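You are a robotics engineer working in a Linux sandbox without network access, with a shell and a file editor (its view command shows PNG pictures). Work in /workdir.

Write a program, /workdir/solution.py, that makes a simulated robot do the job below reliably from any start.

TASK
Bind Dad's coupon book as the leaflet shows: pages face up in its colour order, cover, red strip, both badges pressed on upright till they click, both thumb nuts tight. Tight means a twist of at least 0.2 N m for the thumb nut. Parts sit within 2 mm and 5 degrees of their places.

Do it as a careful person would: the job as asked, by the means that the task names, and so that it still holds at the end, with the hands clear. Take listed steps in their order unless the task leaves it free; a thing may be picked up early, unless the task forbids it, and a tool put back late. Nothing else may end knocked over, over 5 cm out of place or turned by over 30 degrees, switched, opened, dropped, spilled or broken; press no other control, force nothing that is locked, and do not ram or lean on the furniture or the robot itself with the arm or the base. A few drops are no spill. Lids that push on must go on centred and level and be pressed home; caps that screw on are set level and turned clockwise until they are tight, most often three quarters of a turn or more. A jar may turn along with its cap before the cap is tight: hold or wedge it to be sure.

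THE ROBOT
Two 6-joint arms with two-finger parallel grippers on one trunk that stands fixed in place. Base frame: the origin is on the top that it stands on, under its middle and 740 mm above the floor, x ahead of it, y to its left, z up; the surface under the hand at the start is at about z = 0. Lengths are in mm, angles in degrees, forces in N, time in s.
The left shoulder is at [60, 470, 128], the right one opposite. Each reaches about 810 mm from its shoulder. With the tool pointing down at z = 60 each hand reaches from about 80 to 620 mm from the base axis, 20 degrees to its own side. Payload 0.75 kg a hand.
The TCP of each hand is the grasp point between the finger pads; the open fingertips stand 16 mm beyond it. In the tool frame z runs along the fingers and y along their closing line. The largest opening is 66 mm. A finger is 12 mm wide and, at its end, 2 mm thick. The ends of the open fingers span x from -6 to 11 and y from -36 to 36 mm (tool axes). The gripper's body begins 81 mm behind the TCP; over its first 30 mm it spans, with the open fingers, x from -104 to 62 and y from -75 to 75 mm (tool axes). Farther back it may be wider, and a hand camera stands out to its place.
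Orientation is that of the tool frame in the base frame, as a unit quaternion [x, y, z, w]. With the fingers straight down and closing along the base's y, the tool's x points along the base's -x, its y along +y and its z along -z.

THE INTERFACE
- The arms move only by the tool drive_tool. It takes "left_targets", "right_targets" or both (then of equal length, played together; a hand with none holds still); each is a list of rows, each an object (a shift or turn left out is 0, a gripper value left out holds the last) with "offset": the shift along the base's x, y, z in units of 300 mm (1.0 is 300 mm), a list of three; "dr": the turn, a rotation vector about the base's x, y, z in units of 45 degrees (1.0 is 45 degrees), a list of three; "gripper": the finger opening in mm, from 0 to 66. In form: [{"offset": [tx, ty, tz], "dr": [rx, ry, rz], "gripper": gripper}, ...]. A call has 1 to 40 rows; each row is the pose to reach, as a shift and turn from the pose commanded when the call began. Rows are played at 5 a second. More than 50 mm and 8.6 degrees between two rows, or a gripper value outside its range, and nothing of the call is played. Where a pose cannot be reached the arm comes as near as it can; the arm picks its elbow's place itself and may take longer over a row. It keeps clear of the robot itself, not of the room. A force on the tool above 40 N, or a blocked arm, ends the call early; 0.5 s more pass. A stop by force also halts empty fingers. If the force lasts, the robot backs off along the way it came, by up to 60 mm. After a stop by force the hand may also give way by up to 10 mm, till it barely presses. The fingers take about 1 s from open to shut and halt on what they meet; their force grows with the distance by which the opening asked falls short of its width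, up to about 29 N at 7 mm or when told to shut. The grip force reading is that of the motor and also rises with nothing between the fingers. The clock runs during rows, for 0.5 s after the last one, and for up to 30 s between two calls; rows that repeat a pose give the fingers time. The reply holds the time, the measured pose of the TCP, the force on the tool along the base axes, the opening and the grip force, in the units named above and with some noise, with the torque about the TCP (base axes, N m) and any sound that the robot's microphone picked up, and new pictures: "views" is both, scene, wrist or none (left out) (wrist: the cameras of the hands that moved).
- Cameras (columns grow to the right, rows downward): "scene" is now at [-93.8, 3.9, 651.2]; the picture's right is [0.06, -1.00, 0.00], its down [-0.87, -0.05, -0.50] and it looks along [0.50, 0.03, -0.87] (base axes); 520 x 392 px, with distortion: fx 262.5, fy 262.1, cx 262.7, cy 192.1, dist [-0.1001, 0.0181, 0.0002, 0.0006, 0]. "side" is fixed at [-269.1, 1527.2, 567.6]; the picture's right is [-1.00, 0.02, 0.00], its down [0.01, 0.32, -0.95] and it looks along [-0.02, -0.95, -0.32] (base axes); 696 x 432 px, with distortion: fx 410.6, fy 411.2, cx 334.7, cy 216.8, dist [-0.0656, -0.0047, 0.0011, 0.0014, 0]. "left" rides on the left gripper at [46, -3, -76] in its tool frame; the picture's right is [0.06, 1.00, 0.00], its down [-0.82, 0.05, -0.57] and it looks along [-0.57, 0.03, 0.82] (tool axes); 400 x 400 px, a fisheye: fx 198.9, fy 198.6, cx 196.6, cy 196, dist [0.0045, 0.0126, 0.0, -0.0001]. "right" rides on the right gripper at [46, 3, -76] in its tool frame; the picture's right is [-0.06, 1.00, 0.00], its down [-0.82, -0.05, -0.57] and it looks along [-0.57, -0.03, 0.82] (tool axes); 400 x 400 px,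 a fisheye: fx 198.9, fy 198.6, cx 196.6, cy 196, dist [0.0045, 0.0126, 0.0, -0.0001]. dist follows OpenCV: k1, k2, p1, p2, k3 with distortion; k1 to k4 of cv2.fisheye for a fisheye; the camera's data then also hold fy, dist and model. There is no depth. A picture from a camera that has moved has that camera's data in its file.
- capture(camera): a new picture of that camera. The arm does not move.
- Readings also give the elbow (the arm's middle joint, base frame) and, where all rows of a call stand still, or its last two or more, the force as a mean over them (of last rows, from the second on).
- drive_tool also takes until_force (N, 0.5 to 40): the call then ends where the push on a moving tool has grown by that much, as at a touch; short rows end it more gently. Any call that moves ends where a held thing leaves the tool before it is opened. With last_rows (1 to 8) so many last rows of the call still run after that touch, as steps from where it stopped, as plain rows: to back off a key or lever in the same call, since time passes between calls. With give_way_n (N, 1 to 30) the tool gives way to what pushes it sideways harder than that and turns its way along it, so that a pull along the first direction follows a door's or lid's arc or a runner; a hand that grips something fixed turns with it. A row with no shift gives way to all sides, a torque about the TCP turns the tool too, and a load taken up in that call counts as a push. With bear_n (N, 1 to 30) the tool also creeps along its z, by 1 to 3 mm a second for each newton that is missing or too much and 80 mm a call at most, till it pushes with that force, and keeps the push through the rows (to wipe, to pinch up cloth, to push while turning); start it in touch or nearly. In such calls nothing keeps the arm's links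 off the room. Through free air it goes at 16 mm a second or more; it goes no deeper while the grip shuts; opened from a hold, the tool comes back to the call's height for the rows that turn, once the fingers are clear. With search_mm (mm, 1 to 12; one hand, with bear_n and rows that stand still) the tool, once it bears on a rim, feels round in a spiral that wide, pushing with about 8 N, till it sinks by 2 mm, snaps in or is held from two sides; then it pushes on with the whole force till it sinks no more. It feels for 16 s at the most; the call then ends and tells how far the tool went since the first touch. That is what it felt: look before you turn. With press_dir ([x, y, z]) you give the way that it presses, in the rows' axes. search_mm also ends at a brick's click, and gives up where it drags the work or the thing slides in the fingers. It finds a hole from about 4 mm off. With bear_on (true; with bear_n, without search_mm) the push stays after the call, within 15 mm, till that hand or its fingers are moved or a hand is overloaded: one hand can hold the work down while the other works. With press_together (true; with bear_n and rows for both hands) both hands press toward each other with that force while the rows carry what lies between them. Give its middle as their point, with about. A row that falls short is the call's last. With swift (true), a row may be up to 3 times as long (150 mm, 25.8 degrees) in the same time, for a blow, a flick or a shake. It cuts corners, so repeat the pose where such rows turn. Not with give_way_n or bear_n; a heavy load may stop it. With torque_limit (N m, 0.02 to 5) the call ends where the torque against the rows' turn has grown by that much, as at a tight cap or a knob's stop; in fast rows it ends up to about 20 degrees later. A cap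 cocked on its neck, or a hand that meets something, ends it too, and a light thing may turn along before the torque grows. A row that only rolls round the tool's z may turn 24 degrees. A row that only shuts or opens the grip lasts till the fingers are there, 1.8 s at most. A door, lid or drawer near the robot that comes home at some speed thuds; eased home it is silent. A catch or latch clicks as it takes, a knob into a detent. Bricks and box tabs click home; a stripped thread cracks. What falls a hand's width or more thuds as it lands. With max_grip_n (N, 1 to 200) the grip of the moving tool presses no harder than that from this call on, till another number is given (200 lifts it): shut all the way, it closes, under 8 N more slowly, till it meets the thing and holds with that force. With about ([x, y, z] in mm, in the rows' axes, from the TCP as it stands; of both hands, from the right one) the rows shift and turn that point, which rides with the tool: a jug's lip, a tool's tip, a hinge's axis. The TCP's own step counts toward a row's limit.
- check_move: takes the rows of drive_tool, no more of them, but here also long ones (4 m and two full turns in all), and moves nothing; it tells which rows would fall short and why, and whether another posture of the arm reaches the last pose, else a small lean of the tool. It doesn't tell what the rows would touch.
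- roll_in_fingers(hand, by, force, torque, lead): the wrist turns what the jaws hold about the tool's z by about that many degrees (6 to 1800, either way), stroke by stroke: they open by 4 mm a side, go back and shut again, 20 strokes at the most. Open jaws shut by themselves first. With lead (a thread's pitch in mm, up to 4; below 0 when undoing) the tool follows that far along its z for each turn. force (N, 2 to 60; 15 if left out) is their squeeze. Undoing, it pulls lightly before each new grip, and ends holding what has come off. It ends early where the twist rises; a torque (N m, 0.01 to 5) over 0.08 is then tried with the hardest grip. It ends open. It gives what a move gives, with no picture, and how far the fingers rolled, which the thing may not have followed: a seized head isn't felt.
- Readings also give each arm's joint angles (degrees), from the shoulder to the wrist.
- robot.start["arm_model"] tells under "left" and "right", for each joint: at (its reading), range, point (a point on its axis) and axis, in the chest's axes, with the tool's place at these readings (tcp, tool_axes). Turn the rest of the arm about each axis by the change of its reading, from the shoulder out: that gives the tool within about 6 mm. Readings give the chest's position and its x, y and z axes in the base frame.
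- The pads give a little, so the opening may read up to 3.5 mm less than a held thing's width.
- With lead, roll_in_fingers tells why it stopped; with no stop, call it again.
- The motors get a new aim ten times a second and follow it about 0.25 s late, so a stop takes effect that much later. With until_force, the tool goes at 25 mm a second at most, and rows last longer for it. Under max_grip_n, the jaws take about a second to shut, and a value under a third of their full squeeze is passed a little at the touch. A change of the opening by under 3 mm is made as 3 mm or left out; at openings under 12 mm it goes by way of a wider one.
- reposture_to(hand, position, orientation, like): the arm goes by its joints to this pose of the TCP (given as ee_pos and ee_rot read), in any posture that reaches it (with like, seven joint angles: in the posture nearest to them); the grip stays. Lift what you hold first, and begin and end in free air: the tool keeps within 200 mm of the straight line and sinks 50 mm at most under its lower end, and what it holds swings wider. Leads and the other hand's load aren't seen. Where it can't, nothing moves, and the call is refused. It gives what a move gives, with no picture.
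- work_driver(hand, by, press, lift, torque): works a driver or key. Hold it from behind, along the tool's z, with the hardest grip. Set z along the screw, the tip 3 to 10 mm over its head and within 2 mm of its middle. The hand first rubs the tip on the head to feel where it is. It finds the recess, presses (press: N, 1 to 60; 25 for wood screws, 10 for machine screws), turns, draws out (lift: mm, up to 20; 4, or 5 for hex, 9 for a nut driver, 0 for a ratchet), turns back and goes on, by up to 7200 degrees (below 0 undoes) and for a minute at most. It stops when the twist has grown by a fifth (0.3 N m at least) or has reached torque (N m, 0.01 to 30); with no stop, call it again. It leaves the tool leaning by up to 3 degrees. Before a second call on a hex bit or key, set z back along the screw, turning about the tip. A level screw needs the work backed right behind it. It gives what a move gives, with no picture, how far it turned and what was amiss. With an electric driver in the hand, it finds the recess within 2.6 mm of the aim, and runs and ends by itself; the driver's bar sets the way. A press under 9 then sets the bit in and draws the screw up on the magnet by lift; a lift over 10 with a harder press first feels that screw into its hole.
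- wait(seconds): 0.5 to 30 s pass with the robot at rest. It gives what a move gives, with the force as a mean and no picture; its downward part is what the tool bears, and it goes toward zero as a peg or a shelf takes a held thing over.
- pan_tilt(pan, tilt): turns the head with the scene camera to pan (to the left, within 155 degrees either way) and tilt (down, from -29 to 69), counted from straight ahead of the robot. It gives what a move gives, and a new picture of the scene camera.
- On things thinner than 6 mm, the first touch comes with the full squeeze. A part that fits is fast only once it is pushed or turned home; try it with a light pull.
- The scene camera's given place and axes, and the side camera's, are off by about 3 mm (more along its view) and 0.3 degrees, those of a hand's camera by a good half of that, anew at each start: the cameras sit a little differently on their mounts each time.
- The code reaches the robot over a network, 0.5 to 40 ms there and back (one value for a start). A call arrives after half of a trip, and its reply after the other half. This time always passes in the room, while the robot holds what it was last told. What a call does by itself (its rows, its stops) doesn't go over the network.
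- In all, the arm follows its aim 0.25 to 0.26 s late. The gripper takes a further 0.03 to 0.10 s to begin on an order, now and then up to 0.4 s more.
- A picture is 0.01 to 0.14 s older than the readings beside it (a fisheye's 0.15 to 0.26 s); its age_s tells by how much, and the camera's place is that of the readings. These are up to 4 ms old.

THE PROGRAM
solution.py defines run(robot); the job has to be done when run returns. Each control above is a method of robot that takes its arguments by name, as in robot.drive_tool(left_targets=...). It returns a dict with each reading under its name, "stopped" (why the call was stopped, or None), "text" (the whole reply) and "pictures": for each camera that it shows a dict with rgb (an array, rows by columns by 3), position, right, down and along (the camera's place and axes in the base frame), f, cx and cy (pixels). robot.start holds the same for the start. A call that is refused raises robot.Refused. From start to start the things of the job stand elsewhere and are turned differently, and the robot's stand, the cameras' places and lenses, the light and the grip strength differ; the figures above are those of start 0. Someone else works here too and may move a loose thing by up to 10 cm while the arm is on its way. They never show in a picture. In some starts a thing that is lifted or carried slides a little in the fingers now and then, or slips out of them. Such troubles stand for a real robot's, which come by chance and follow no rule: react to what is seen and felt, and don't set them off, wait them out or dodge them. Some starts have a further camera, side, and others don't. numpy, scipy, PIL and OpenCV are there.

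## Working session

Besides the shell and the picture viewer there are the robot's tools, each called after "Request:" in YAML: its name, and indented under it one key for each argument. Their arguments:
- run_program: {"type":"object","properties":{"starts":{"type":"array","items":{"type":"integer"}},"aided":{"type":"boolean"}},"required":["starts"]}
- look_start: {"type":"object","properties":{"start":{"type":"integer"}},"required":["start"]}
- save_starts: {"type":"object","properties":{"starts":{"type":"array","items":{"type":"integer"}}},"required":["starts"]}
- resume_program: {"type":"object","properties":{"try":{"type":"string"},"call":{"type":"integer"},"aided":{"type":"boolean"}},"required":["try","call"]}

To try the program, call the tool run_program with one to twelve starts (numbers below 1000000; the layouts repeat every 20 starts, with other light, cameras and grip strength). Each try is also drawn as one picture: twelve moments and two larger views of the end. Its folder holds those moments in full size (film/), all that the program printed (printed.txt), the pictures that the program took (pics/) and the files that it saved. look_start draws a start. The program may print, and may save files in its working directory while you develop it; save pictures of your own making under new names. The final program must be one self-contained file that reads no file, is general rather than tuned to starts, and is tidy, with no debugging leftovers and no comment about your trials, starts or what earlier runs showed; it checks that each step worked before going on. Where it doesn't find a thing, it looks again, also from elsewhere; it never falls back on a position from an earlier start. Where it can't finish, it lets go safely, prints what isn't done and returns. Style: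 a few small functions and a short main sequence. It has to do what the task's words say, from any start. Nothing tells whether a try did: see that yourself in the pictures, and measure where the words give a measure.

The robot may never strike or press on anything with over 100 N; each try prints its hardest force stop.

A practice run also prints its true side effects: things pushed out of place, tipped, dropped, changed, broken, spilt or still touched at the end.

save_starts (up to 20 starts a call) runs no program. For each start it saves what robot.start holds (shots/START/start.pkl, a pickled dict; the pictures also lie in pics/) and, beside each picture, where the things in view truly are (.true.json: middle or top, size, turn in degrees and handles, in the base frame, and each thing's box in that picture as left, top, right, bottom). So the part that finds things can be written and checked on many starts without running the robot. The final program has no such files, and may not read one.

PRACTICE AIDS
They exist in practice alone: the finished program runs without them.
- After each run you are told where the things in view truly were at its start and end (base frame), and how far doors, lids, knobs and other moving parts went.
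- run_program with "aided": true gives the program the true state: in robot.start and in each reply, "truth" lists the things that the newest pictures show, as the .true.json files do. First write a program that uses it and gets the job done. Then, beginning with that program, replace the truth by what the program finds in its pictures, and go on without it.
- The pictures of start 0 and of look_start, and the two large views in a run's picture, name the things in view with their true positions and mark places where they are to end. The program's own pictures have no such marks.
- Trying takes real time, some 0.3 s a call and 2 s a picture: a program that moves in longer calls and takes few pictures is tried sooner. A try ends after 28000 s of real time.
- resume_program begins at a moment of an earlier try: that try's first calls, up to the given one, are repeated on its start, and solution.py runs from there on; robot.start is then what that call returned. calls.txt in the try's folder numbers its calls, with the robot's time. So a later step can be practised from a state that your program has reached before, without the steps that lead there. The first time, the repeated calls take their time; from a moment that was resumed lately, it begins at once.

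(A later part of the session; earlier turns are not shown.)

View /workdir/v/sheet.png

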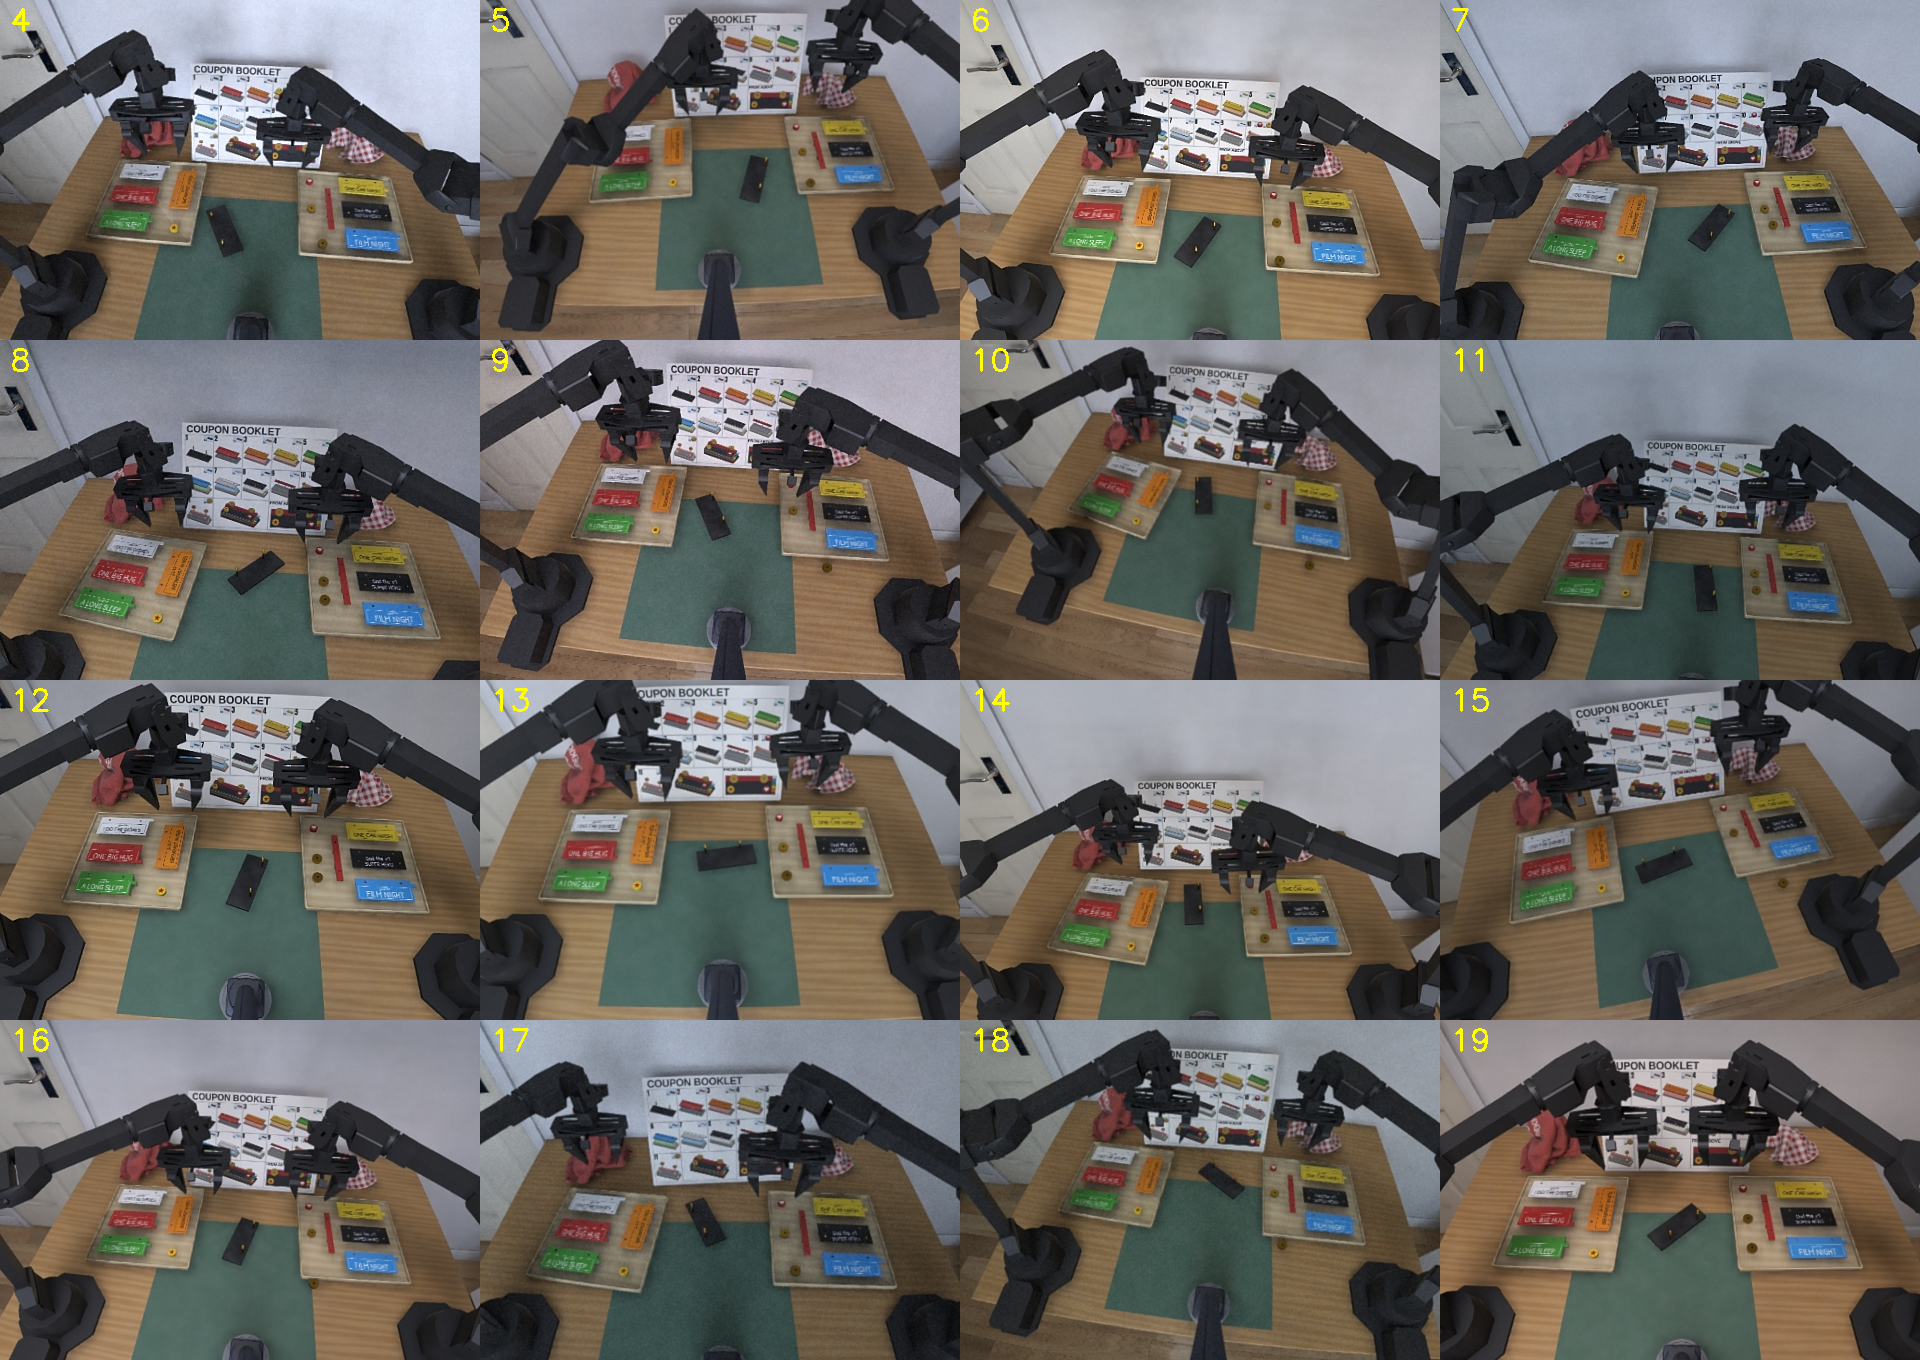

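```bash
cd /workdir; cat > solution.py <<'E'
import numpy as np, pickle
from scipy.spatial.transform import Rotation as Rot
def down(yaw, pitch=0):
    return Rot.from_euler('z',yaw,degrees=True)*Rot.from_euler('y',180+pitch,degrees=True)
class S: pass
def move(robot, hand, p, R, grip=None, views='wrist'):
    r=S.last
    p0=np.array(r[hand+'_ee_pos']); R0=Rot.from_quat(r[hand+'_ee_rot'])
    d=np.array(p,float)-p0; w=(R*R0.inv()).as_rotvec(degrees=True)
    n=int(max(np.linalg.norm(d)/30,np.linalg.norm(w)/7))+1
    rows=[{'offset':list(d*min(i,n)/n/300),'dr':list(w*min(i,n)/n/45)} for i in range(1,n+3)]
    if grip is not None:
        for x in rows: x['gripper']=grip
    S.last=robot.drive_tool(**{hand+'_targets':rows},views=views)
    r=S.last
    print('target',p,'err',np.array(r[hand+'_ee_pos'])-p,(Rot.from_quat(r[hand+'_ee_rot'])*R.inv()).as_rotvec(degrees=True).round(2), r[hand+'_ft_force'],r['stopped'])
    return r
def run(robot):
    S.last=robot.start
    print([a for a in dir(robot) if not a.startswith('_')])
    print(robot.start.get('truth'))
    r=move(robot,'right',[300,-250,220],down(0),views='both')
    print(r['text']); print(r.keys())
    move(robot,'left',[440,55,200],down(0,-25))
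    move(robot,'left',[490,130,190],down(0,-25))
    move(robot,'left',[490,-30,190],down(0,-25))
    move(robot,'left',[490,-50,90],down(0,-20))
    move(robot,'left',[490,60,90],down(0,-20))
    move(robot,'left',[490,160,90],down(0,-20))
    move(robot,'left',[339,404,90],down(2))
    move(robot,'left',[339,404,50],down(2))
    move(robot,'left',[244,261,50],down(2))
    move(robot,'left',[244,261,100],down(2))
    move(robot,'left',[318,81,100],down(59))
    move(robot,'left',[318,81,70],down(59))
    move(robot,'left',[318,81,70],down(-31))
    move(robot,'left',[300,250,200],down(0))
    move(robot,'right',[355,-275,55],down(0))
    move(robot,'right',[355,-168,55],down(0))
    move(robot,'right',[350,-117,50],down(0))
    move(robot,'right',[455,-117,50],down(0),grip=0)
E
```

```text
(no output)
```

Request:
run_program:
  starts: [0]
  aided: true

```text
start 0: the program ran to its end; ended at 37 s after 19 calls; force stops 0; side effects: none; picture: runs/002_start0/film.png
truly, at the start (base frame, mm): book back board middle [318.0, 81.0, 23.0], turned -31.0 degrees; coupon page middle [339.0, 404.0, 20.0], turned -88.0 degrees; coupon page middle [380.0, 267.0, 20.0], turned 2.0 degrees; coupon page middle [445.0, -281.0, 20.0], turned -90.0 degrees; coupon page middle [249.0, 401.0, 20.0], turned -88.0 degrees; coupon page middle [265.0, -281.0, 20.0], turned -90.0 degrees; coupon page middle [429.0, 408.0, 20.0], turned -88.0 degrees; book front board middle [355.0, -275.0, 22.0], turned -90.0 degrees; spine strip middle [355.0, -168.0, 21.0], turned 0.0 degrees; star badge middle [244.0, 261.0, 11.0], turned -88.0 degrees; thumb nut middle [169.0, -262.0, 7.0], turned 20.0 degrees; heart badge middle [455.0, -117.0, 11.0], turned -90.0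 degrees; thumb nut middle [350.0, -117.0, 13.0], turned -90.0 degrees; cover tray middle [355.0, -230.0, 9.0], turned -90.0 degrees; page tray middle [341.0, 360.0, 9.0], turned -88.0 degrees; coupon book leaflet middle [621.0, 55.0, 133.0], turned -88.0 degrees
truly, at the end (base frame, mm): book back board middle [318.0, 81.0, 23.0], turned -31.0 degrees; coupon page middle [339.0, 404.0, 20.0], turned -88.0 degrees; coupon page middle [380.0, 267.0, 20.0], turned 2.0 degrees; coupon page middle [445.0, -281.0, 20.0], turned -90.0 degrees; coupon page middle [249.0, 401.0, 20.0], turned -88.0 degrees; coupon page middle [265.0, -281.0, 20.0], turned -90.0 degrees; coupon page middle [429.0, 408.0, 20.0], turned -88.0 degrees; book front board middle [355.0, -275.0, 22.0], turned -90.0 degrees; spine strip middle [355.0, -168.0, 21.0], turned 0.0 degrees; star badge middle [244.0, 261.0, 11.0], turned -88.0 degrees; thumb nut middle [169.0, -262.0, 7.0], turned 20.0 degrees; heart badge middle [455.0, -117.0, 11.0], turned -90.0 degrees; thumb nut middle [350.0, -117.0, 13.0], turned -90.0 degrees; cover tray middle [355.0, -230.0, 9.0], turned -90.0 degrees; page tray middle [341.0, 360.0, 9.0], turned -88.0 degrees; coupon book leaflet middle [621.0, 55.0, 133.0], turned -88.0 degrees
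truly, parts that move: blue gift mailer front wall turns from 90 (shut) to 0 (open) degrees: 0 at the start, 0 to 0 on the way, 0 at the end
.9]
right_ee_rot: [0.001, 1.0, 0.001, -0.004]
right_ft_force: [8.4, 7.7, 3.9]
right_mean force: [7.84, 7.1, 4.23]
right_torque: [-0.25, 0.13, -0.02]
right_opening: 66.0
right_grasp_force: 0.1
right_joint angles: [42.1, -6.0, 0.0, 98.0, 0.4, 88.4, 42.1]
right_elbow: [81.1, -451.2, 433.1]
right joints allow a turn about the tool's z of: [130.0, -210.0]
chest position: [-0.1, 0.1, 127.9]
chest axes: [[1.0, 0.0, 0.0], [0.0, 1.0, 0.0], [0.0, 0.0, 1.0]]
head pan, tilt: [3.4, 60.3]
dict_keys(['stopped', 'text', 'clock', 'left_ee_pos', 'left_ee_rot', 'left_ft_force', 'left_mean force', 'left_torque', 'left_opening', 'left_grasp_force', 'left_joint angles', 'left_elbow', 'right_ee_pos', 'right_ee_rot', 'right_ft_force', 'right_mean force', 'right_torque', 'right_opening', 'right_grasp_force', 'right_joint angles', 'right_elbow', "right joints allow a turn about the tool's z of", 'chest position', 'chest axes', 'head pan, tilt', 'truth', 'pictures'])
target [440, 55, 200] err [-1.8  2.3 -5.7] [ 0.43  0.51 -0.37] [-9.7, 13.7, -4.8] None
target [490, 130, 190] err [ 3.6 -3.5 -6.6] [0.51 0.51 0.35] [13.6, -13.9, 3.7] None
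target [490, -30, 190] err [-2.1 62.9  4.2] [-0.65 -0.54 -0.26] [-4.0, 5.9, -0.3] None
target [490, -50, 90] err [-2.6 80.3 96.8] [-0.23 -5.18 -0.04] [-2.8, 5.1, 1.6] None
target [490, 60, 90] err [ -1.2   0.  -14. ] [ 0.36  0.42 -0.05] [10.5, -11.2, -3.1] None
target [490, 160, 90] err [ 0.5 -0.9  6.1] [-0.06 -0.04  0.34] [13.0, -10.7, -0.5] None
target [339, 404, 90] err [ 0.  -1.5 13.9] [-1.25 -0.59  0.06] [10.0, -1.5, -1.5] None
target [339, 404, 50] err [0.7 1.3 5.1] [-0.22 -0.69  0.18] [2.2, 0.7, 5.1] None
target [244, 261, 50] err [-3.1  4.1 -5.4] [0.57 0.35 0.06] [-4.8, 6.4, -0.3] None
target [244, 261, 100] err [ 1.7 -1.2 -5. ] [0.91 0.59 0.18] [0.0, -0.5, -7.3] None
target [318, 81, 100] err [0.9 1.3 2.8] [ 1.19 -1.17 -0.18] [-6.5, 10.9, -2.7] None
target [318, 81, 70] err [ 0.1 -3.7  4.7] [-0.73 -0.81 -0.18] [1.1, -1.6, 3.3] None
target [318, 81, 70] err [-1.6  1.7 -3.5] [0.91 0.7  0.37] [-5.6, 8.4, -0.9] None
target [300, 250, 200] err [ 4.2 -4.2  0.6] [ 0.11  0.   -0.34] [7.9, -7.0, 1.4] None
target [355, -275, 55] err [-2.3 -0.6  5.6] [ 0.69 -0.46  0.  ] [1.8, 0.9, 5.2] None
target [355, -168, 55] err [-3.4 -4.7 -5.8] [-0.11  0.23  0.34] [-8.6, -7.5, -0.2] None
target [350, -117, 50] err [-0.8  0.3 -1.1] [-0.23 -0.11 -0.  ] [-7.4, -10.3, -0.7] None
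target [455, -117, 50] err [ 0.4  0.4 -0.2] [-0.11 -0.23 -0.34] [-13.3, -11.5, -0.9] None
```

```bash
cd /workdir; ls runs runs/002_start0 runs/002_start0/*/ | head -120 | tr '\n' ' '; head -c 600 runs/002_start0/printed.txt; echo; sed -n 3,20p runs/002_start0/printed.txt; cat runs/002_start0/calls.txt | head; cat > dev/mont.py <<'E'
import sys, cv2, numpy as np, os
out=sys.argv[1]; cols=int(sys.argv[2]); sc=float(sys.argv[3]); fs=sys.argv[4:]
ims=[]
for f in fs:
    im=cv2.imread(f); im=cv2.resize(im,None,fx=sc,fy=sc,interpolation=cv2.INTER_CUBIC if sc>1 else cv2.INTER_AREA)
    cv2.putText(im,os.path.basename(f)[:-4],(5,18),0,0.6,(0,255,255),1)
    ims.append(im)
h=max(i.shape[0] for i in ims); w=max(i.shape[1] for i in ims)
ims=[cv2.copyMakeBorder(i,0,h-i.shape[0],0,w-i.shape[1],0) for i in ims]
while len(ims)%cols: ims.append(ims[0]*0)
cv2.imwrite(out,np.vstack([np.hstack(ims[i:i+cols]) for i in range(0,len(ims),cols)]))
E
```

```text
runs: 002_start0  runs/002_start0: calls.txt film film.png pics printed.txt solution.py  runs/002_start0/film/: 00_0s.png 01_3s.png 02_3s.png 03_8s.png 04_15s.png 05_15s.png 06_23s.png 07_23s.png 08_30s.png 09_35s.png 10_35s.png 11_37s.png  runs/002_start0/pics/: 000_left.json 000_left.png 000_right.json 000_right.png 000_scene.json 000_scene.png 000_side.json 000_side.png 001_right.json 001_right.png 001_scene.json 001_scene.png 002_left.json 002_left.png 003_left.json 003_left.png 004_left.json 004_left.png 006_left.json 006_left.png 007_left.json 007_left.png 008_left.json 008_left.png 009_left.json 009_left.png 011_left.json 011_left.png 012_left.json 012_left.png 013_left.json 013_left.png 014_left.json 014_left.png 016_left.json 016_left.png 017_left.json 017_left.png 018_left.json 018_left.png 020_right.json 020_right.png 021_right.json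 021_right.png 022_right.json 022_right.png 024_right.json 024_right.png ['Refused', 'start']
[{'name': 'book back board', 'centre': [318.0, 81.0, 23.0], 'size': [152.0, 58.0, 47.0], 'yaw': -31.0, 'tilt': 0, 'foot_top_z': [0.0, 47.0]}, {'name': 'coupon page', 'centre': [339.0, 404.0, 20.0], 'size': [152.0, 58.0, 3.0], 'yaw': -88.0, 'tilt': 0, 'foot_top_z': [18.0, 21.0]}, {'name': 'coupon page', 'centre': [380.0, 267.0, 20.0], 'size': [152.0, 58.0, 3.0], 'yaw': 2.0, 'tilt': 0, 'foot_top_z': [18.0, 21.0]}, {'name': 'coupon page', 'centre': [445.0, -281.0, 20.0], 'size': [152.0, 58.0, 3.0], 'yaw': -90.0, 'tilt': 0, 'foot_top_z': [18.0, 21.0]}, {'name': 'coupon page', 
target [300, -250, 220] err [ 1.2 -0.1  2.9] [ 0.11  0.46 -0.11] [8.4, 7.7, 3.9] None
clock: 2.6
left_ee_pos: [304.1, 179.3, 255.9]
left_ee_rot: [0.002, 1.0, 0.006, -0.006]
left_ft_force: [1.2, -1.7, 2.3]
left_mean force: [1.46, -1.74, 2.07]
left_torque: [0.22, 0.02, 0.01]
left_opening: 66.0
left_grasp_force: 0.0
left_joint angles: [49.9, 4.9, 0.0, 78.6, 0.1, 97.5, 49.7]
left_elbow: [115.0, 405.0, 421.9]
right_ee_pos: [301.2, -250.1, 222.9]
right_ee_rot: [0.001, 1.0, 0.001, -0.004]
right_ft_force: [8.4, 7.7, 3.9]
right_mean force: [7.84, 7.1, 4.23]
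right_torque: [-0.25, 0.13, -0.02]
right_opening: 66.0
right_grasp_force: 0.1
1 2.6 s drive_tool
2 4.9 s drive_tool
3 6.4 s drive_tool
4 8.0 s drive_tool
5 8.7 s drive_tool
6 10.5 s drive_tool
7 12.2 s drive_tool
8 15.1 s drive_tool
9 16.4 s drive_tool
10 18.6 s drive_tool
```

```bash
cd /workdir; P=runs/002_start0/pics; python3 dev/mont.py v/a.png 2 2 $P/002_left.png $P/003_left.png $P/004_left.png $P/007_left.png; python3 -c "
import cv2;i=cv2.imread('v/a.png');cv2.imwrite('v/a.png',i[::-1,::-1])"; python3 dev/mont.py v/b.png 3 1.6 $P/{009_left,011_left,012_left,014_left,016_left,017_left}.png;python3 dev/mont.py v/c.png 2 1.8 $P/{020,021,022,024}_right.png
```

```text
(no output)
```

View /workdir/v/a.png

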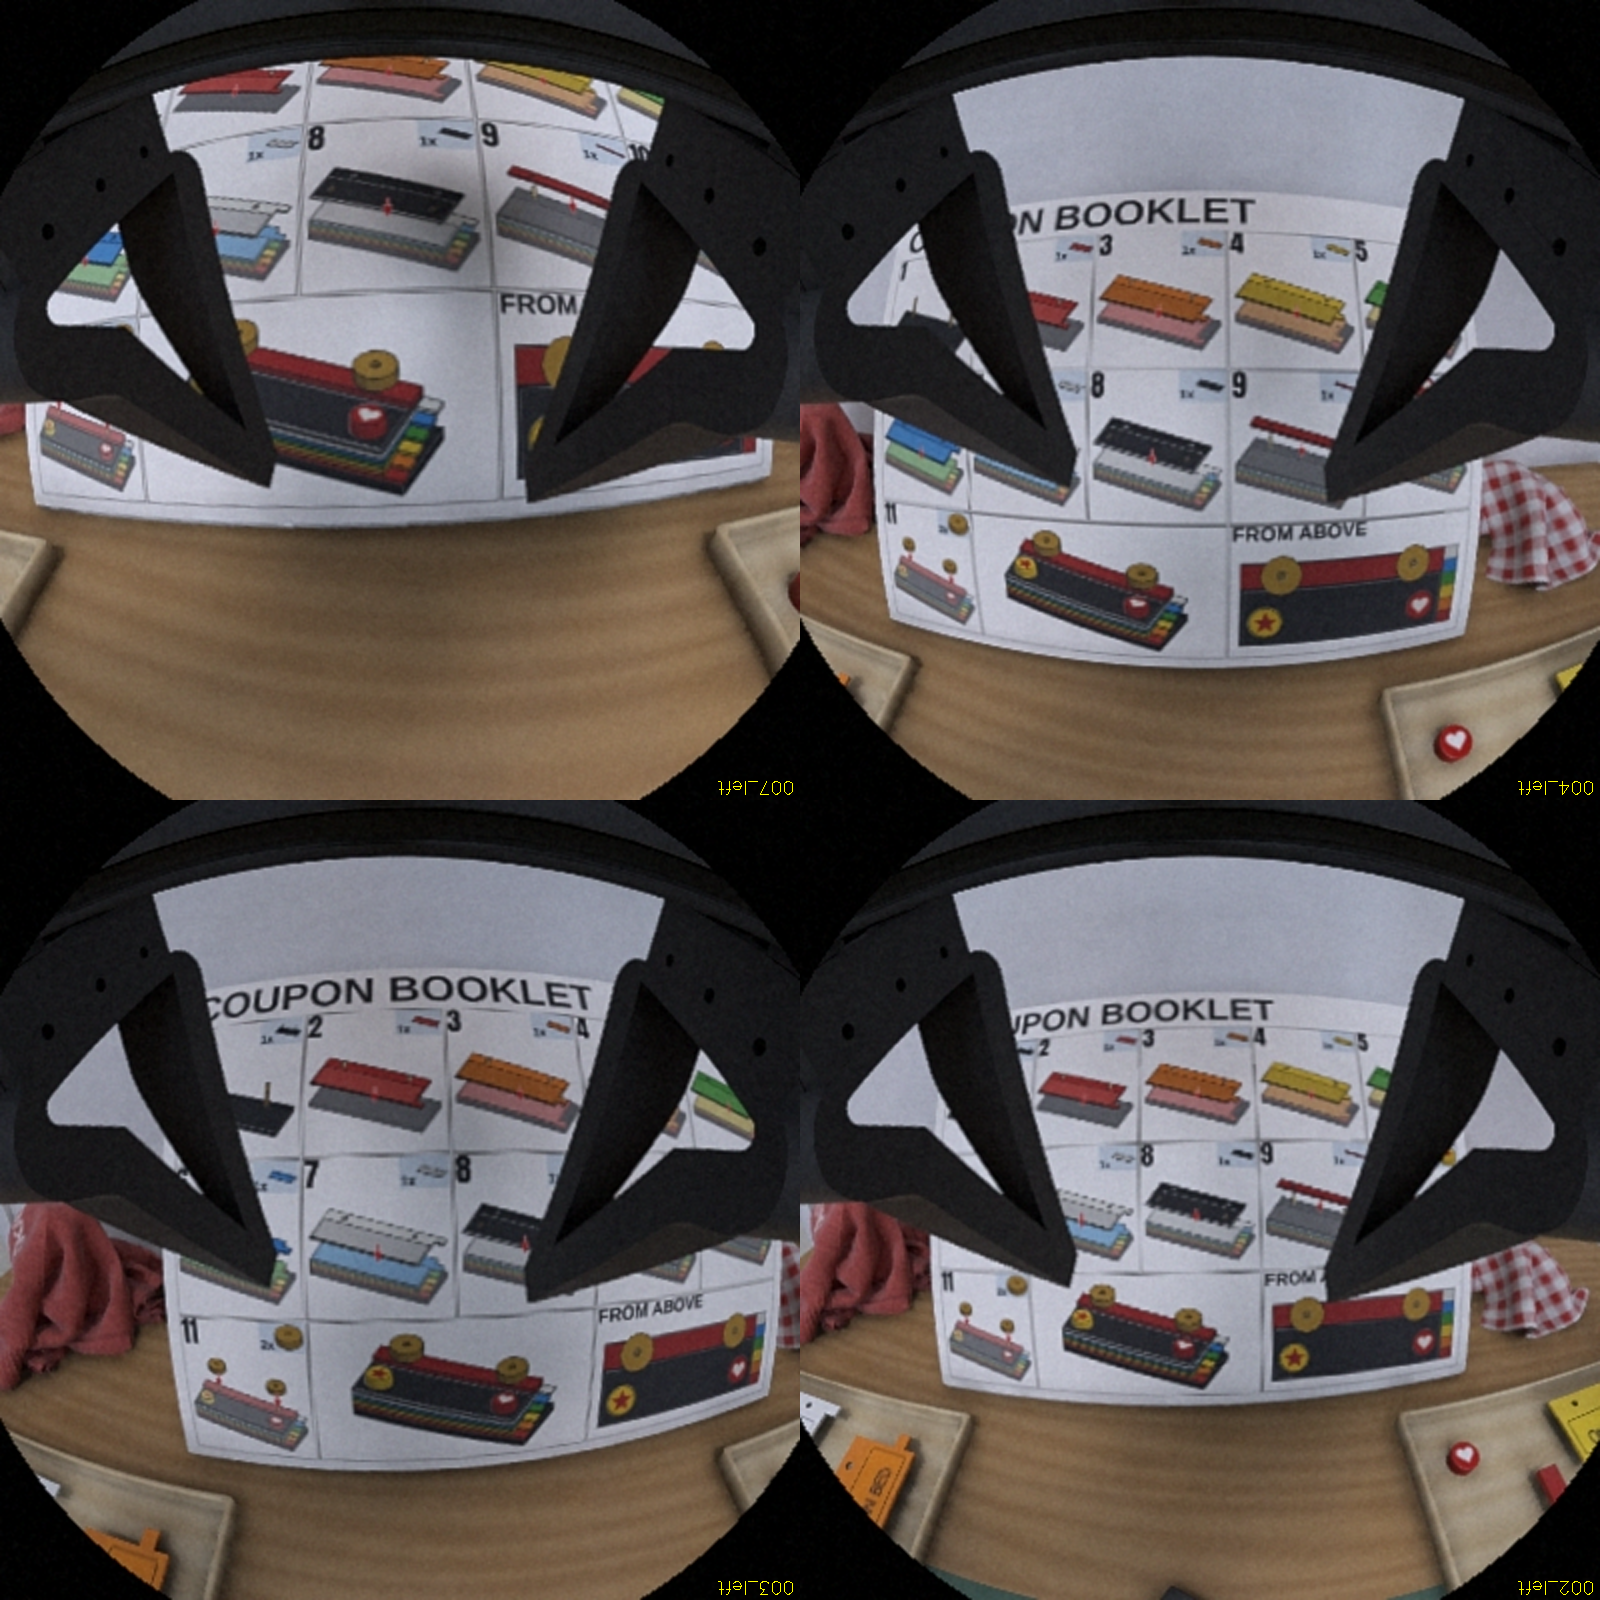

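View /workdir/v/b.png

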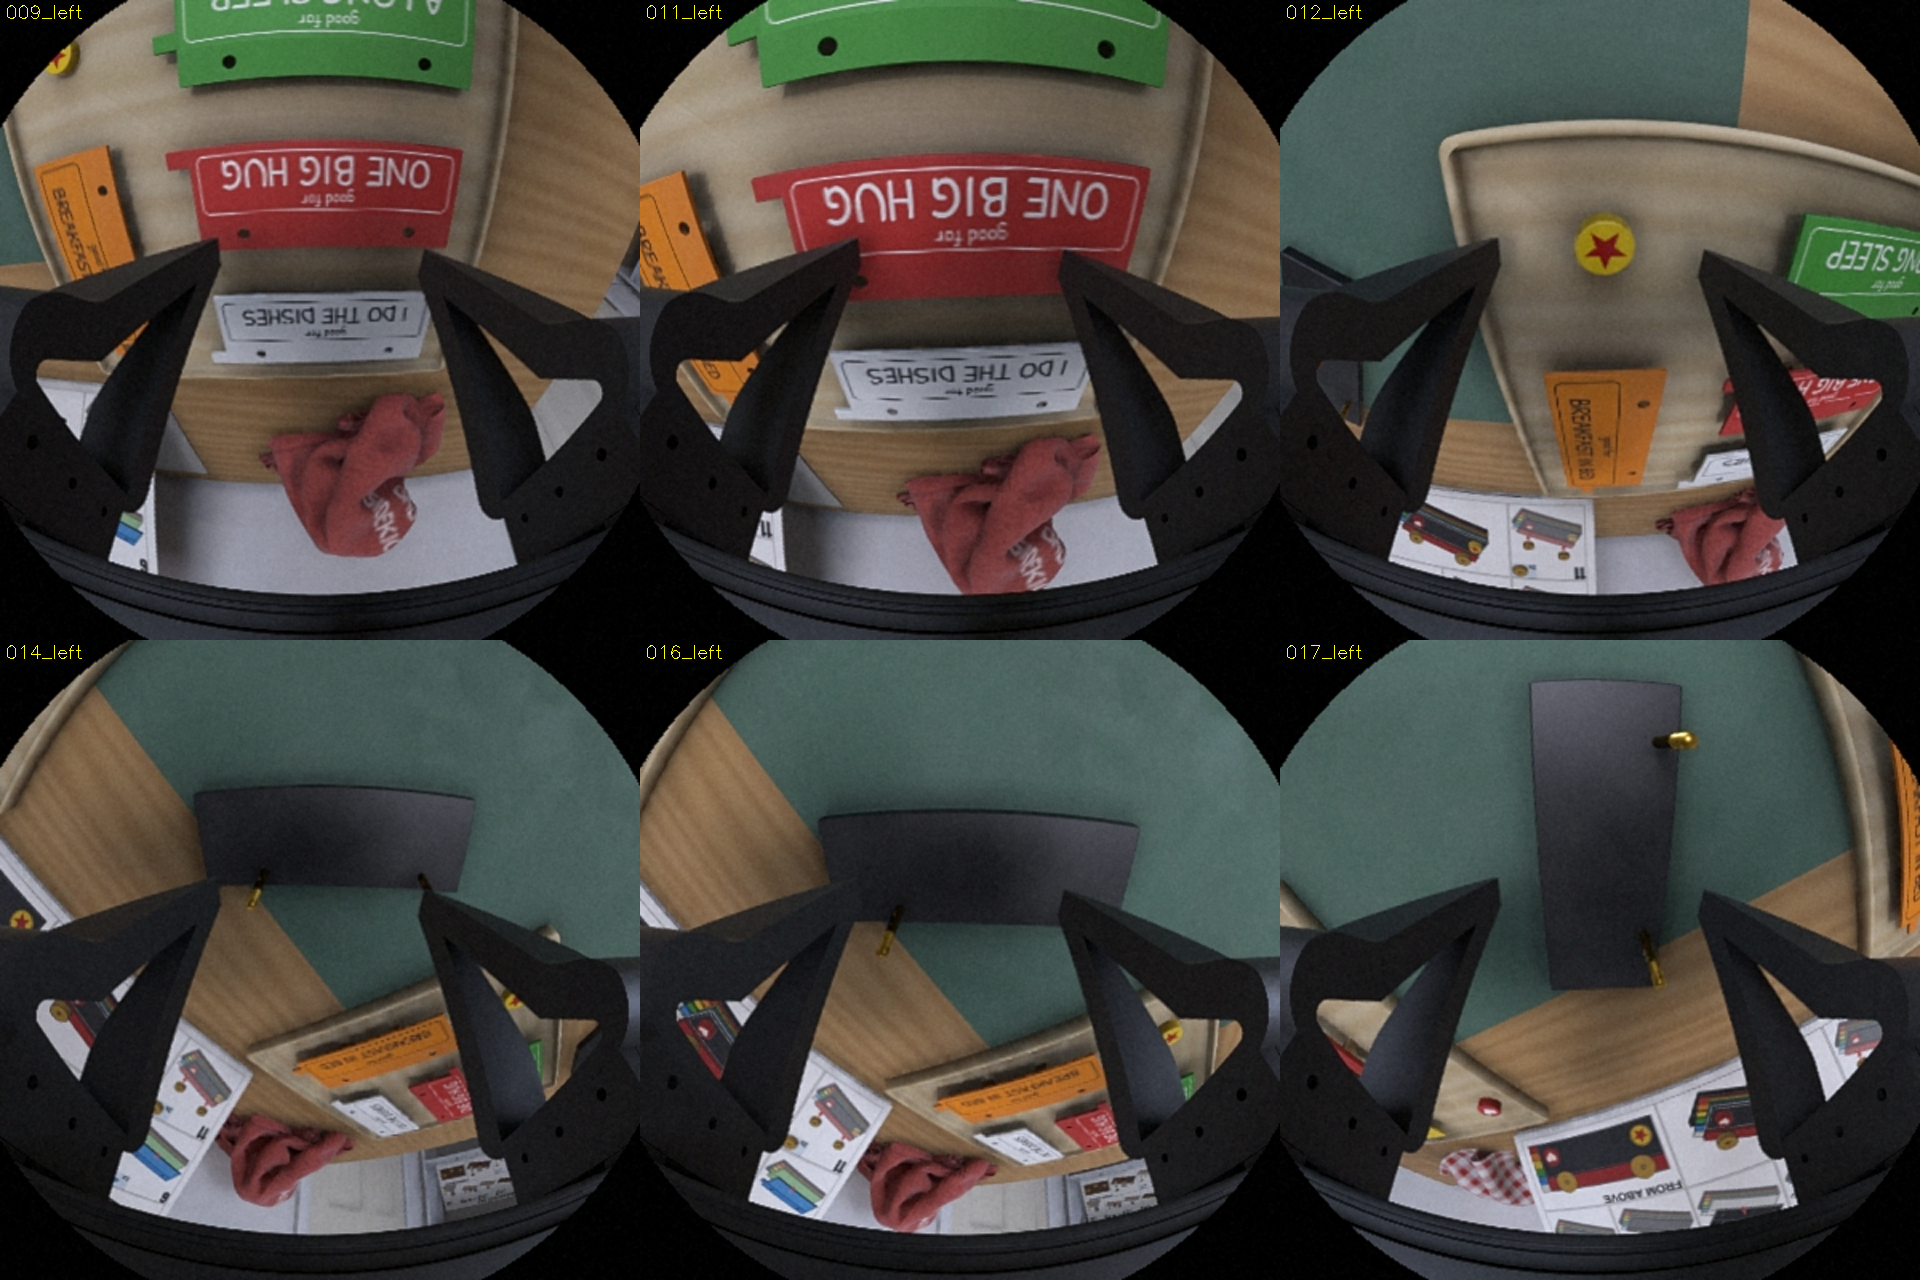

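View /workdir/v/c.png

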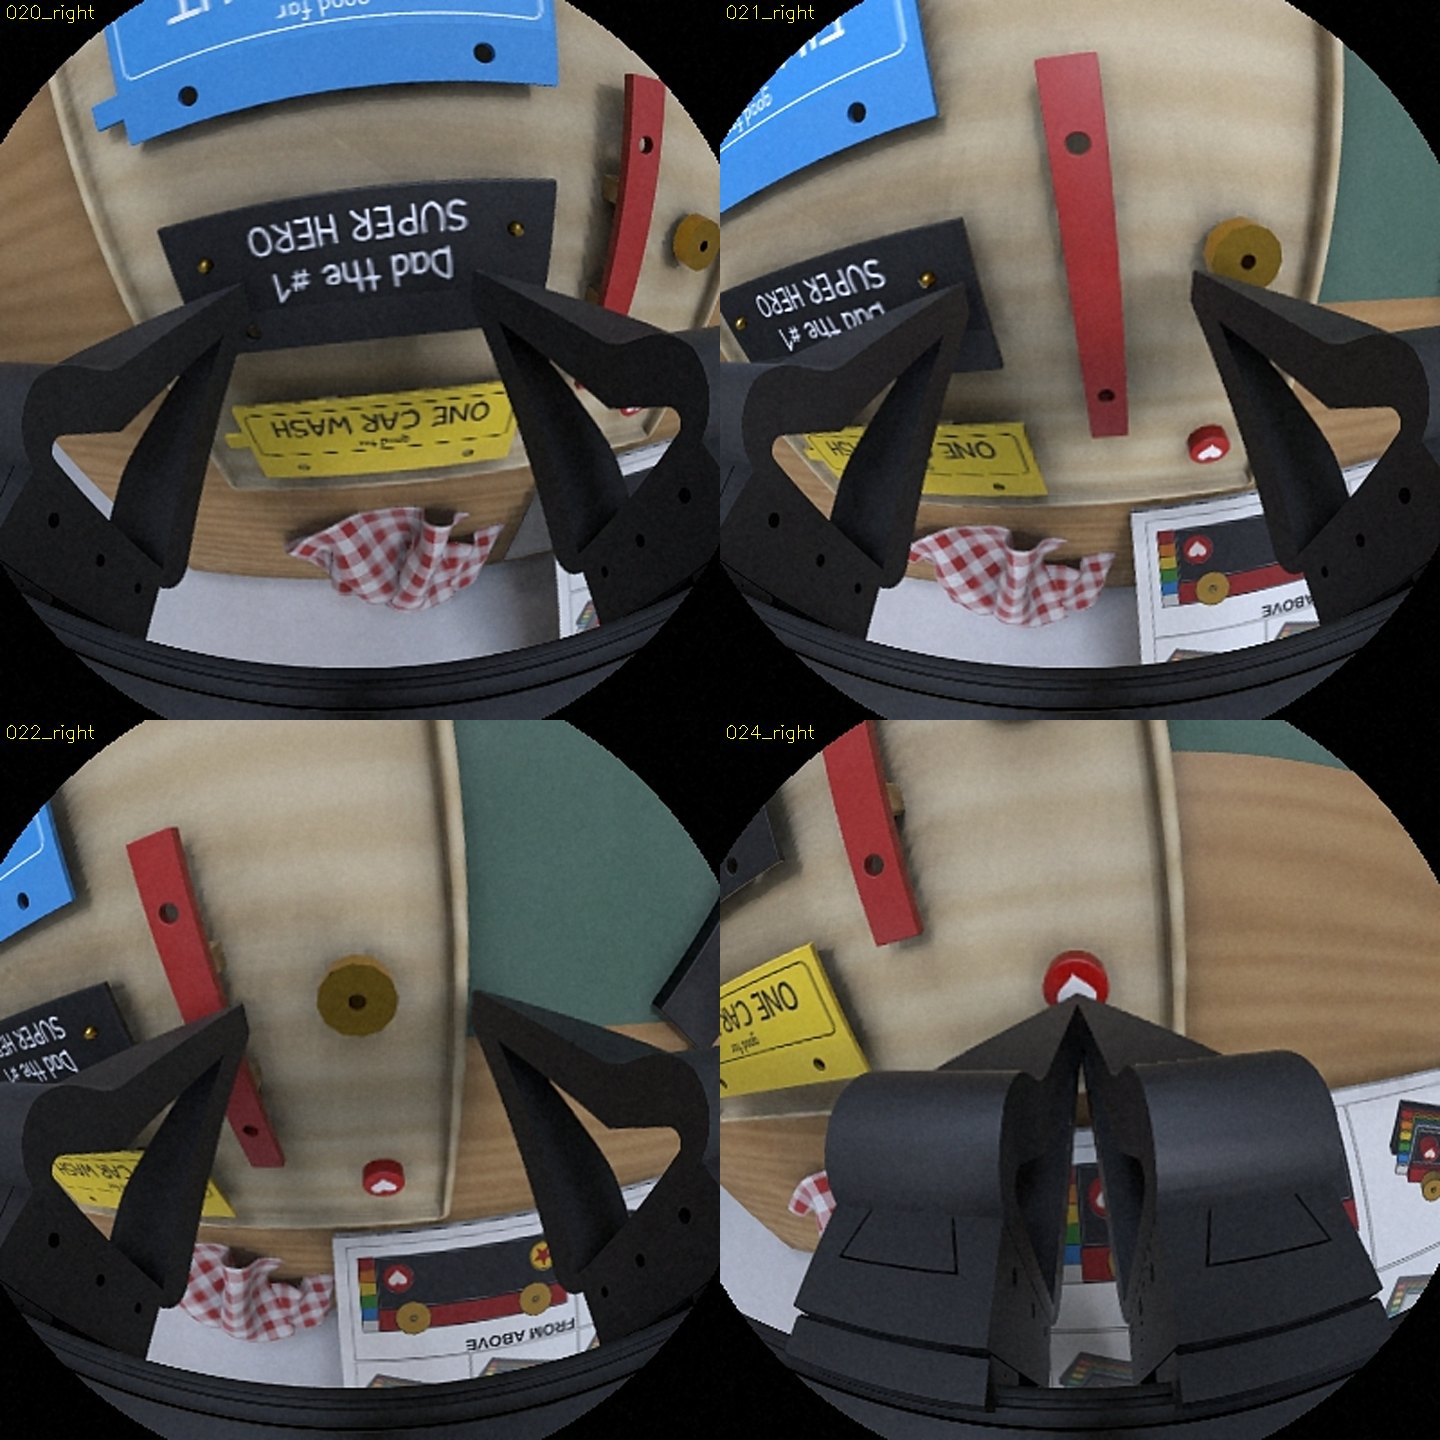

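```bash
cd /workdir; cat > dev/kin.py <<'E'
import numpy as np, pickle, cv2
from scipy.spatial.transform import Rotation as Rot
J6=[0,1,3,4,5,6]
def pose(R=np.eye(3),p=(0,0,0)):
    T=np.eye(4); T[:3,:3]=R; T[:3,3]=p; return T
def rot(v): return cv2.Rodrigues(np.radians(np.array(v,float)))[0]
def rotvec(R): return Rot.from_matrix(R[:3,:3]).as_rotvec(degrees=True)
inv=np.linalg.inv
def down(p,yaw,pitch=0): return pose(rot([0,0,yaw])@rot([0,180+pitch,0]),p)
class Kin:
    def __init__(s,start,hand):
        m=start['arm_model'][hand]; c=np.array([0,0,128.])
        s.at=np.array(m['at'])[J6]; s.pt=np.array(m['point'])[J6]+c; s.ax=np.array(m['axis'])[J6]
        s.ax/=np.linalg.norm(s.ax,axis=1)[:,None]
        s.rng=np.array(m['range'])[J6]
        s.T0=pose(Rot.from_matrix(np.array(m['tool_axes']).T).as_matrix(),np.array(m['tcp'])+c)
    def fkj(s,q):
        T=np.eye(4); A=[];P=[]
        for a,p,d in zip(s.ax,s.pt,q-s.at):
            A.append(T[:3,:3]@a); P.append(T[:3,:3]@p+T[:3,3])
            R=rot(a*d); T=T@pose(R,p-R@p)
        T=T@s.T0; A=np.array(A); P=np.array(P)
        return T,np.vstack([np.radians(np.cross(A,T[:3,3]-P)).T,A.T])
    def fk(s,q): return s.fkj(q)[0]
    def ik(s,T,q):
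        q=np.array(q,float)
        for i in range(60):
            F,J=s.fkj(q); e=diff(T,F)
            if abs(e).max()<1e-4: break
            d=np.linalg.solve(J.T@J+1e-4*np.eye(6),J.T@e); q+=d*min(1,15/abs(d).max())
        return q
def diff(A,B): return np.r_[A[:3,3]-B[:3,3],rotvec(A[:3,:3]@B[:3,:3].T)]
def read(r,h): return pose(Rot.from_quat(r[h+'_ee_rot']).as_matrix(),r[h+'_ee_pos'])
def readq(r,h): return np.array(r[h+'_joint angles'])[J6]
E
cat > dev/e1.py <<'E'
LOG=[]
class Arm:
    def __init__(s,robot,h):
        s.robot=robot; s.h=h; s.k=Kin(robot.start,h); s.r=robot.start
        s.T=read(s.r,h); s.q=s.k.ik(s.T,readq(s.r,h))
    def play(s,Ts,views='none',tag='',grip=None,**kw):
        rows=[]
        for T in Ts:
            d=diff(T,s.T); rows.append({'offset':list(d[:3]/300),'dr':list(d[3:]/45)})
            if grip is not None: rows[-1]['gripper']=grip
            s.q=s.k.ik(T,s.q)
        s.r=s.robot.drive_tool(**{s.h+'_targets':rows},views=views,**kw); s.T=Ts[-1]
        LOG.append(dict(h=s.h,T=s.T,q=s.q.copy(),r=s.r,tag=tag,n=len(Ts)))
        if s.r['stopped']: print(s.r['stopped'])
    def line(s,T,hold=1,**kw):
        d=diff(T,s.T); n=int(max(np.linalg.norm(d[:3])/30,np.linalg.norm(d[3:])/7))+1
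        s.play([pose(rot(d[3:]*i/n)@s.T[:3,:3],s.T[:3,3]+d[:3]*i/n) for i in list(range(1,n+1))+[n]*hold],**kw)
def run(robot):
    rng=np.random.default_rng(0)
    L=Arm(robot,'left'); R=Arm(robot,'right')
    R.line(down([300,-300,200],0))
    L.line(down([250,0,130],0))
    q0=L.q.copy()
    for j in range(6):
        for a in list(np.arange(0,2.01,.25))+list(np.arange(1.75,-2.01,-.25))+list(np.arange(-1.75,0.01,.25)):
            q=q0.copy(); q[j]+=a
            L.line(L.k.fk(q),hold=0,tag=f'sweep{j}')
    for i in range(5): L.line(L.T,hold=5,tag='still')
    for i in range(60):
        L.line(L.k.fk(q0+rng.uniform(-1.5,1.5,6)),tag='rand')
    L.line(down([339,404,130],-88))
    L.line(down([339,404,75],-88))
    q0=L.q.copy()
    for i in range(30):
        L.line(L.k.fk(q0+rng.uniform(-1.5,1.5,6)*[1,1,1,1.5,1.5,3]),hold=2,tag='red',views='wrist')
    L.line(down([339,404,130],-88))
    L.line(down([318,81,130],-31))
    L.line(down([318,81,100],-31))
    q0=L.q.copy()
    for i in range(30):
        L.line(L.k.fk(q0+rng.uniform(-1.2,1.2,6)*[1,1,1,1.5,1.5,3]),hold=2,tag='board',views='wrist')
    pickle.dump((robot.start,LOG),open('log.pkl','wb'))
E
cat dev/kin.py dev/e1.py > solution.py
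```

```text
(no output)
```

Request:
run_program:
  starts: [0]
  aided: true

```text
start 0: the program ran to its end; ended at 288 s after 330 calls; force stops 0; side effects: none; picture: runs/003_start0/film.png
truly, at the start (base frame, mm): book back board middle [318.0, 81.0, 23.0], turned -31.0 degrees; coupon page middle [339.0, 404.0, 20.0], turned -88.0 degrees; coupon page middle [380.0, 267.0, 20.0], turned 2.0 degrees; coupon page middle [445.0, -281.0, 20.0], turned -90.0 degrees; coupon page middle [249.0, 401.0, 20.0], turned -88.0 degrees; coupon page middle [265.0, -281.0, 20.0], turned -90.0 degrees; coupon page middle [429.0, 408.0, 20.0], turned -88.0 degrees; book front board middle [355.0, -275.0, 22.0], turned -90.0 degrees; spine strip middle [355.0, -168.0, 21.0], turned 0.0 degrees; star badge middle [244.0, 261.0, 11.0], turned -88.0 degrees; thumb nut middle [169.0, -262.0, 7.0], turned 20.0 degrees; heart badge middle [455.0, -117.0, 11.0], turned -90.0 degrees; thumb nut middle [350.0, -117.0, 13.0], turned -90.0 degrees; cover tray middle [355.0, -230.0, 9.0], turned -90.0 degrees; page tray middle [341.0, 360.0, 9.0], turned -88.0 degrees; coupon book leaflet middle [621.0, 55.0, 133.0], turned -88.0 degrees
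truly, at the end (base frame, mm): book back board middle [318.0, 81.0, 23.0], turned -31.0 degrees; coupon page middle [339.0, 404.0, 20.0], turned -88.0 degrees; coupon page middle [380.0, 267.0, 20.0], turned 2.0 degrees; coupon page middle [445.0, -281.0, 20.0], turned -90.0 degrees; coupon page middle [249.0, 401.0, 20.0], turned -88.0 degrees; coupon page middle [265.0, -281.0, 20.0], turned -90.0 degrees; coupon page middle [429.0, 408.0, 20.0], turned -88.0 degrees; book front board middle [355.0, -275.0, 22.0], turned -90.0 degrees; spine strip middle [355.0, -168.0, 21.0], turned 0.0 degrees; star badge middle [244.0, 261.0, 11.0], turned -88.0 degrees; thumb nut middle [169.0, -262.0, 7.0], turned 20.0 degrees; heart badge middle [455.0, -117.0, 11.0], turned -90.0 degrees; thumb nut middle [350.0, -117.0, 13.0], turned -90.0 degrees; cover tray middle [355.0, -230.0, 9.0], turned -90.0 degrees; page tray middle [341.0, 360.0, 9.0], turned -88.0 degrees; coupon book leaflet middle [621.0, 55.0, 133.0], turned -88.0 degrees
```

```bash
cd /workdir; ls runs/003_start0; cat > dev/a1.py <<'E'
from kin import *
np.set_printoptions(precision=2,suppress=True,linewidth=200)
st,L=pickle.load(open('runs/003_start0/log.pkl','rb'))
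k=Kin(st,'left')
def qest(r,h='left'):
    q0=readq(r,h); F,J=k.fkj(q0); e=diff(read(r,h),F)
    W=np.array([1/.06]*3+[1/.035]*3)
    A=np.vstack([J*W[:,None],np.eye(6)/.03]); b=np.r_[e*W,np.zeros(6)]
    d=np.linalg.lstsq(A,b,rcond=None)[0]
    return q0+d,np.linalg.norm(A@d-b)
if __name__=='__main__':
  for j in range(6):
    S=[l for l in L if l['tag']==f'sweep{j}']
    q0=S[0]['q'][j]
    print('joint',j,q0,'res',np.mean([qest(l['r'])[1] for l in S]))
    print(' cmd ',np.array([l['q'][j]-q0 for l in S]))
    print(' lag ',np.array([l['q'][j]-qest(l['r'])[0][j] for l in S]))
    tq=[]
    for l in S:
        F,J=k.fkj(l['q']); tq.append((np.degrees(J[:3]).T@l['r']['left_ft_force']/1000+J[3:].T@l['r']['left_torque'])[j])
    print(' tq  ',np.array(tq))
  prev=None
  for l in [l for l in L if l['tag'] in('still','rand')][:30]:
    q=qest(l['r'])[0]
    print(l['tag'],l['r']['clock'],l['q']-q, None if prev is None else q-prev); prev=q
E
PYTHONPATH=dev python3 dev/a1.py
```

```text
calls.txt
film
film.png
log.pkl
pics
printed.txt
solution.pyTraceback (most recent call last):
  File "/workdir/dev/a1.py", line 1, in <module>
    from kin import *
  File "/workdir/dev/kin.py", line 1, in <module>
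    import numpy as np, pickle, cv2
ModuleNotFoundError: No module named 'cv2'
```

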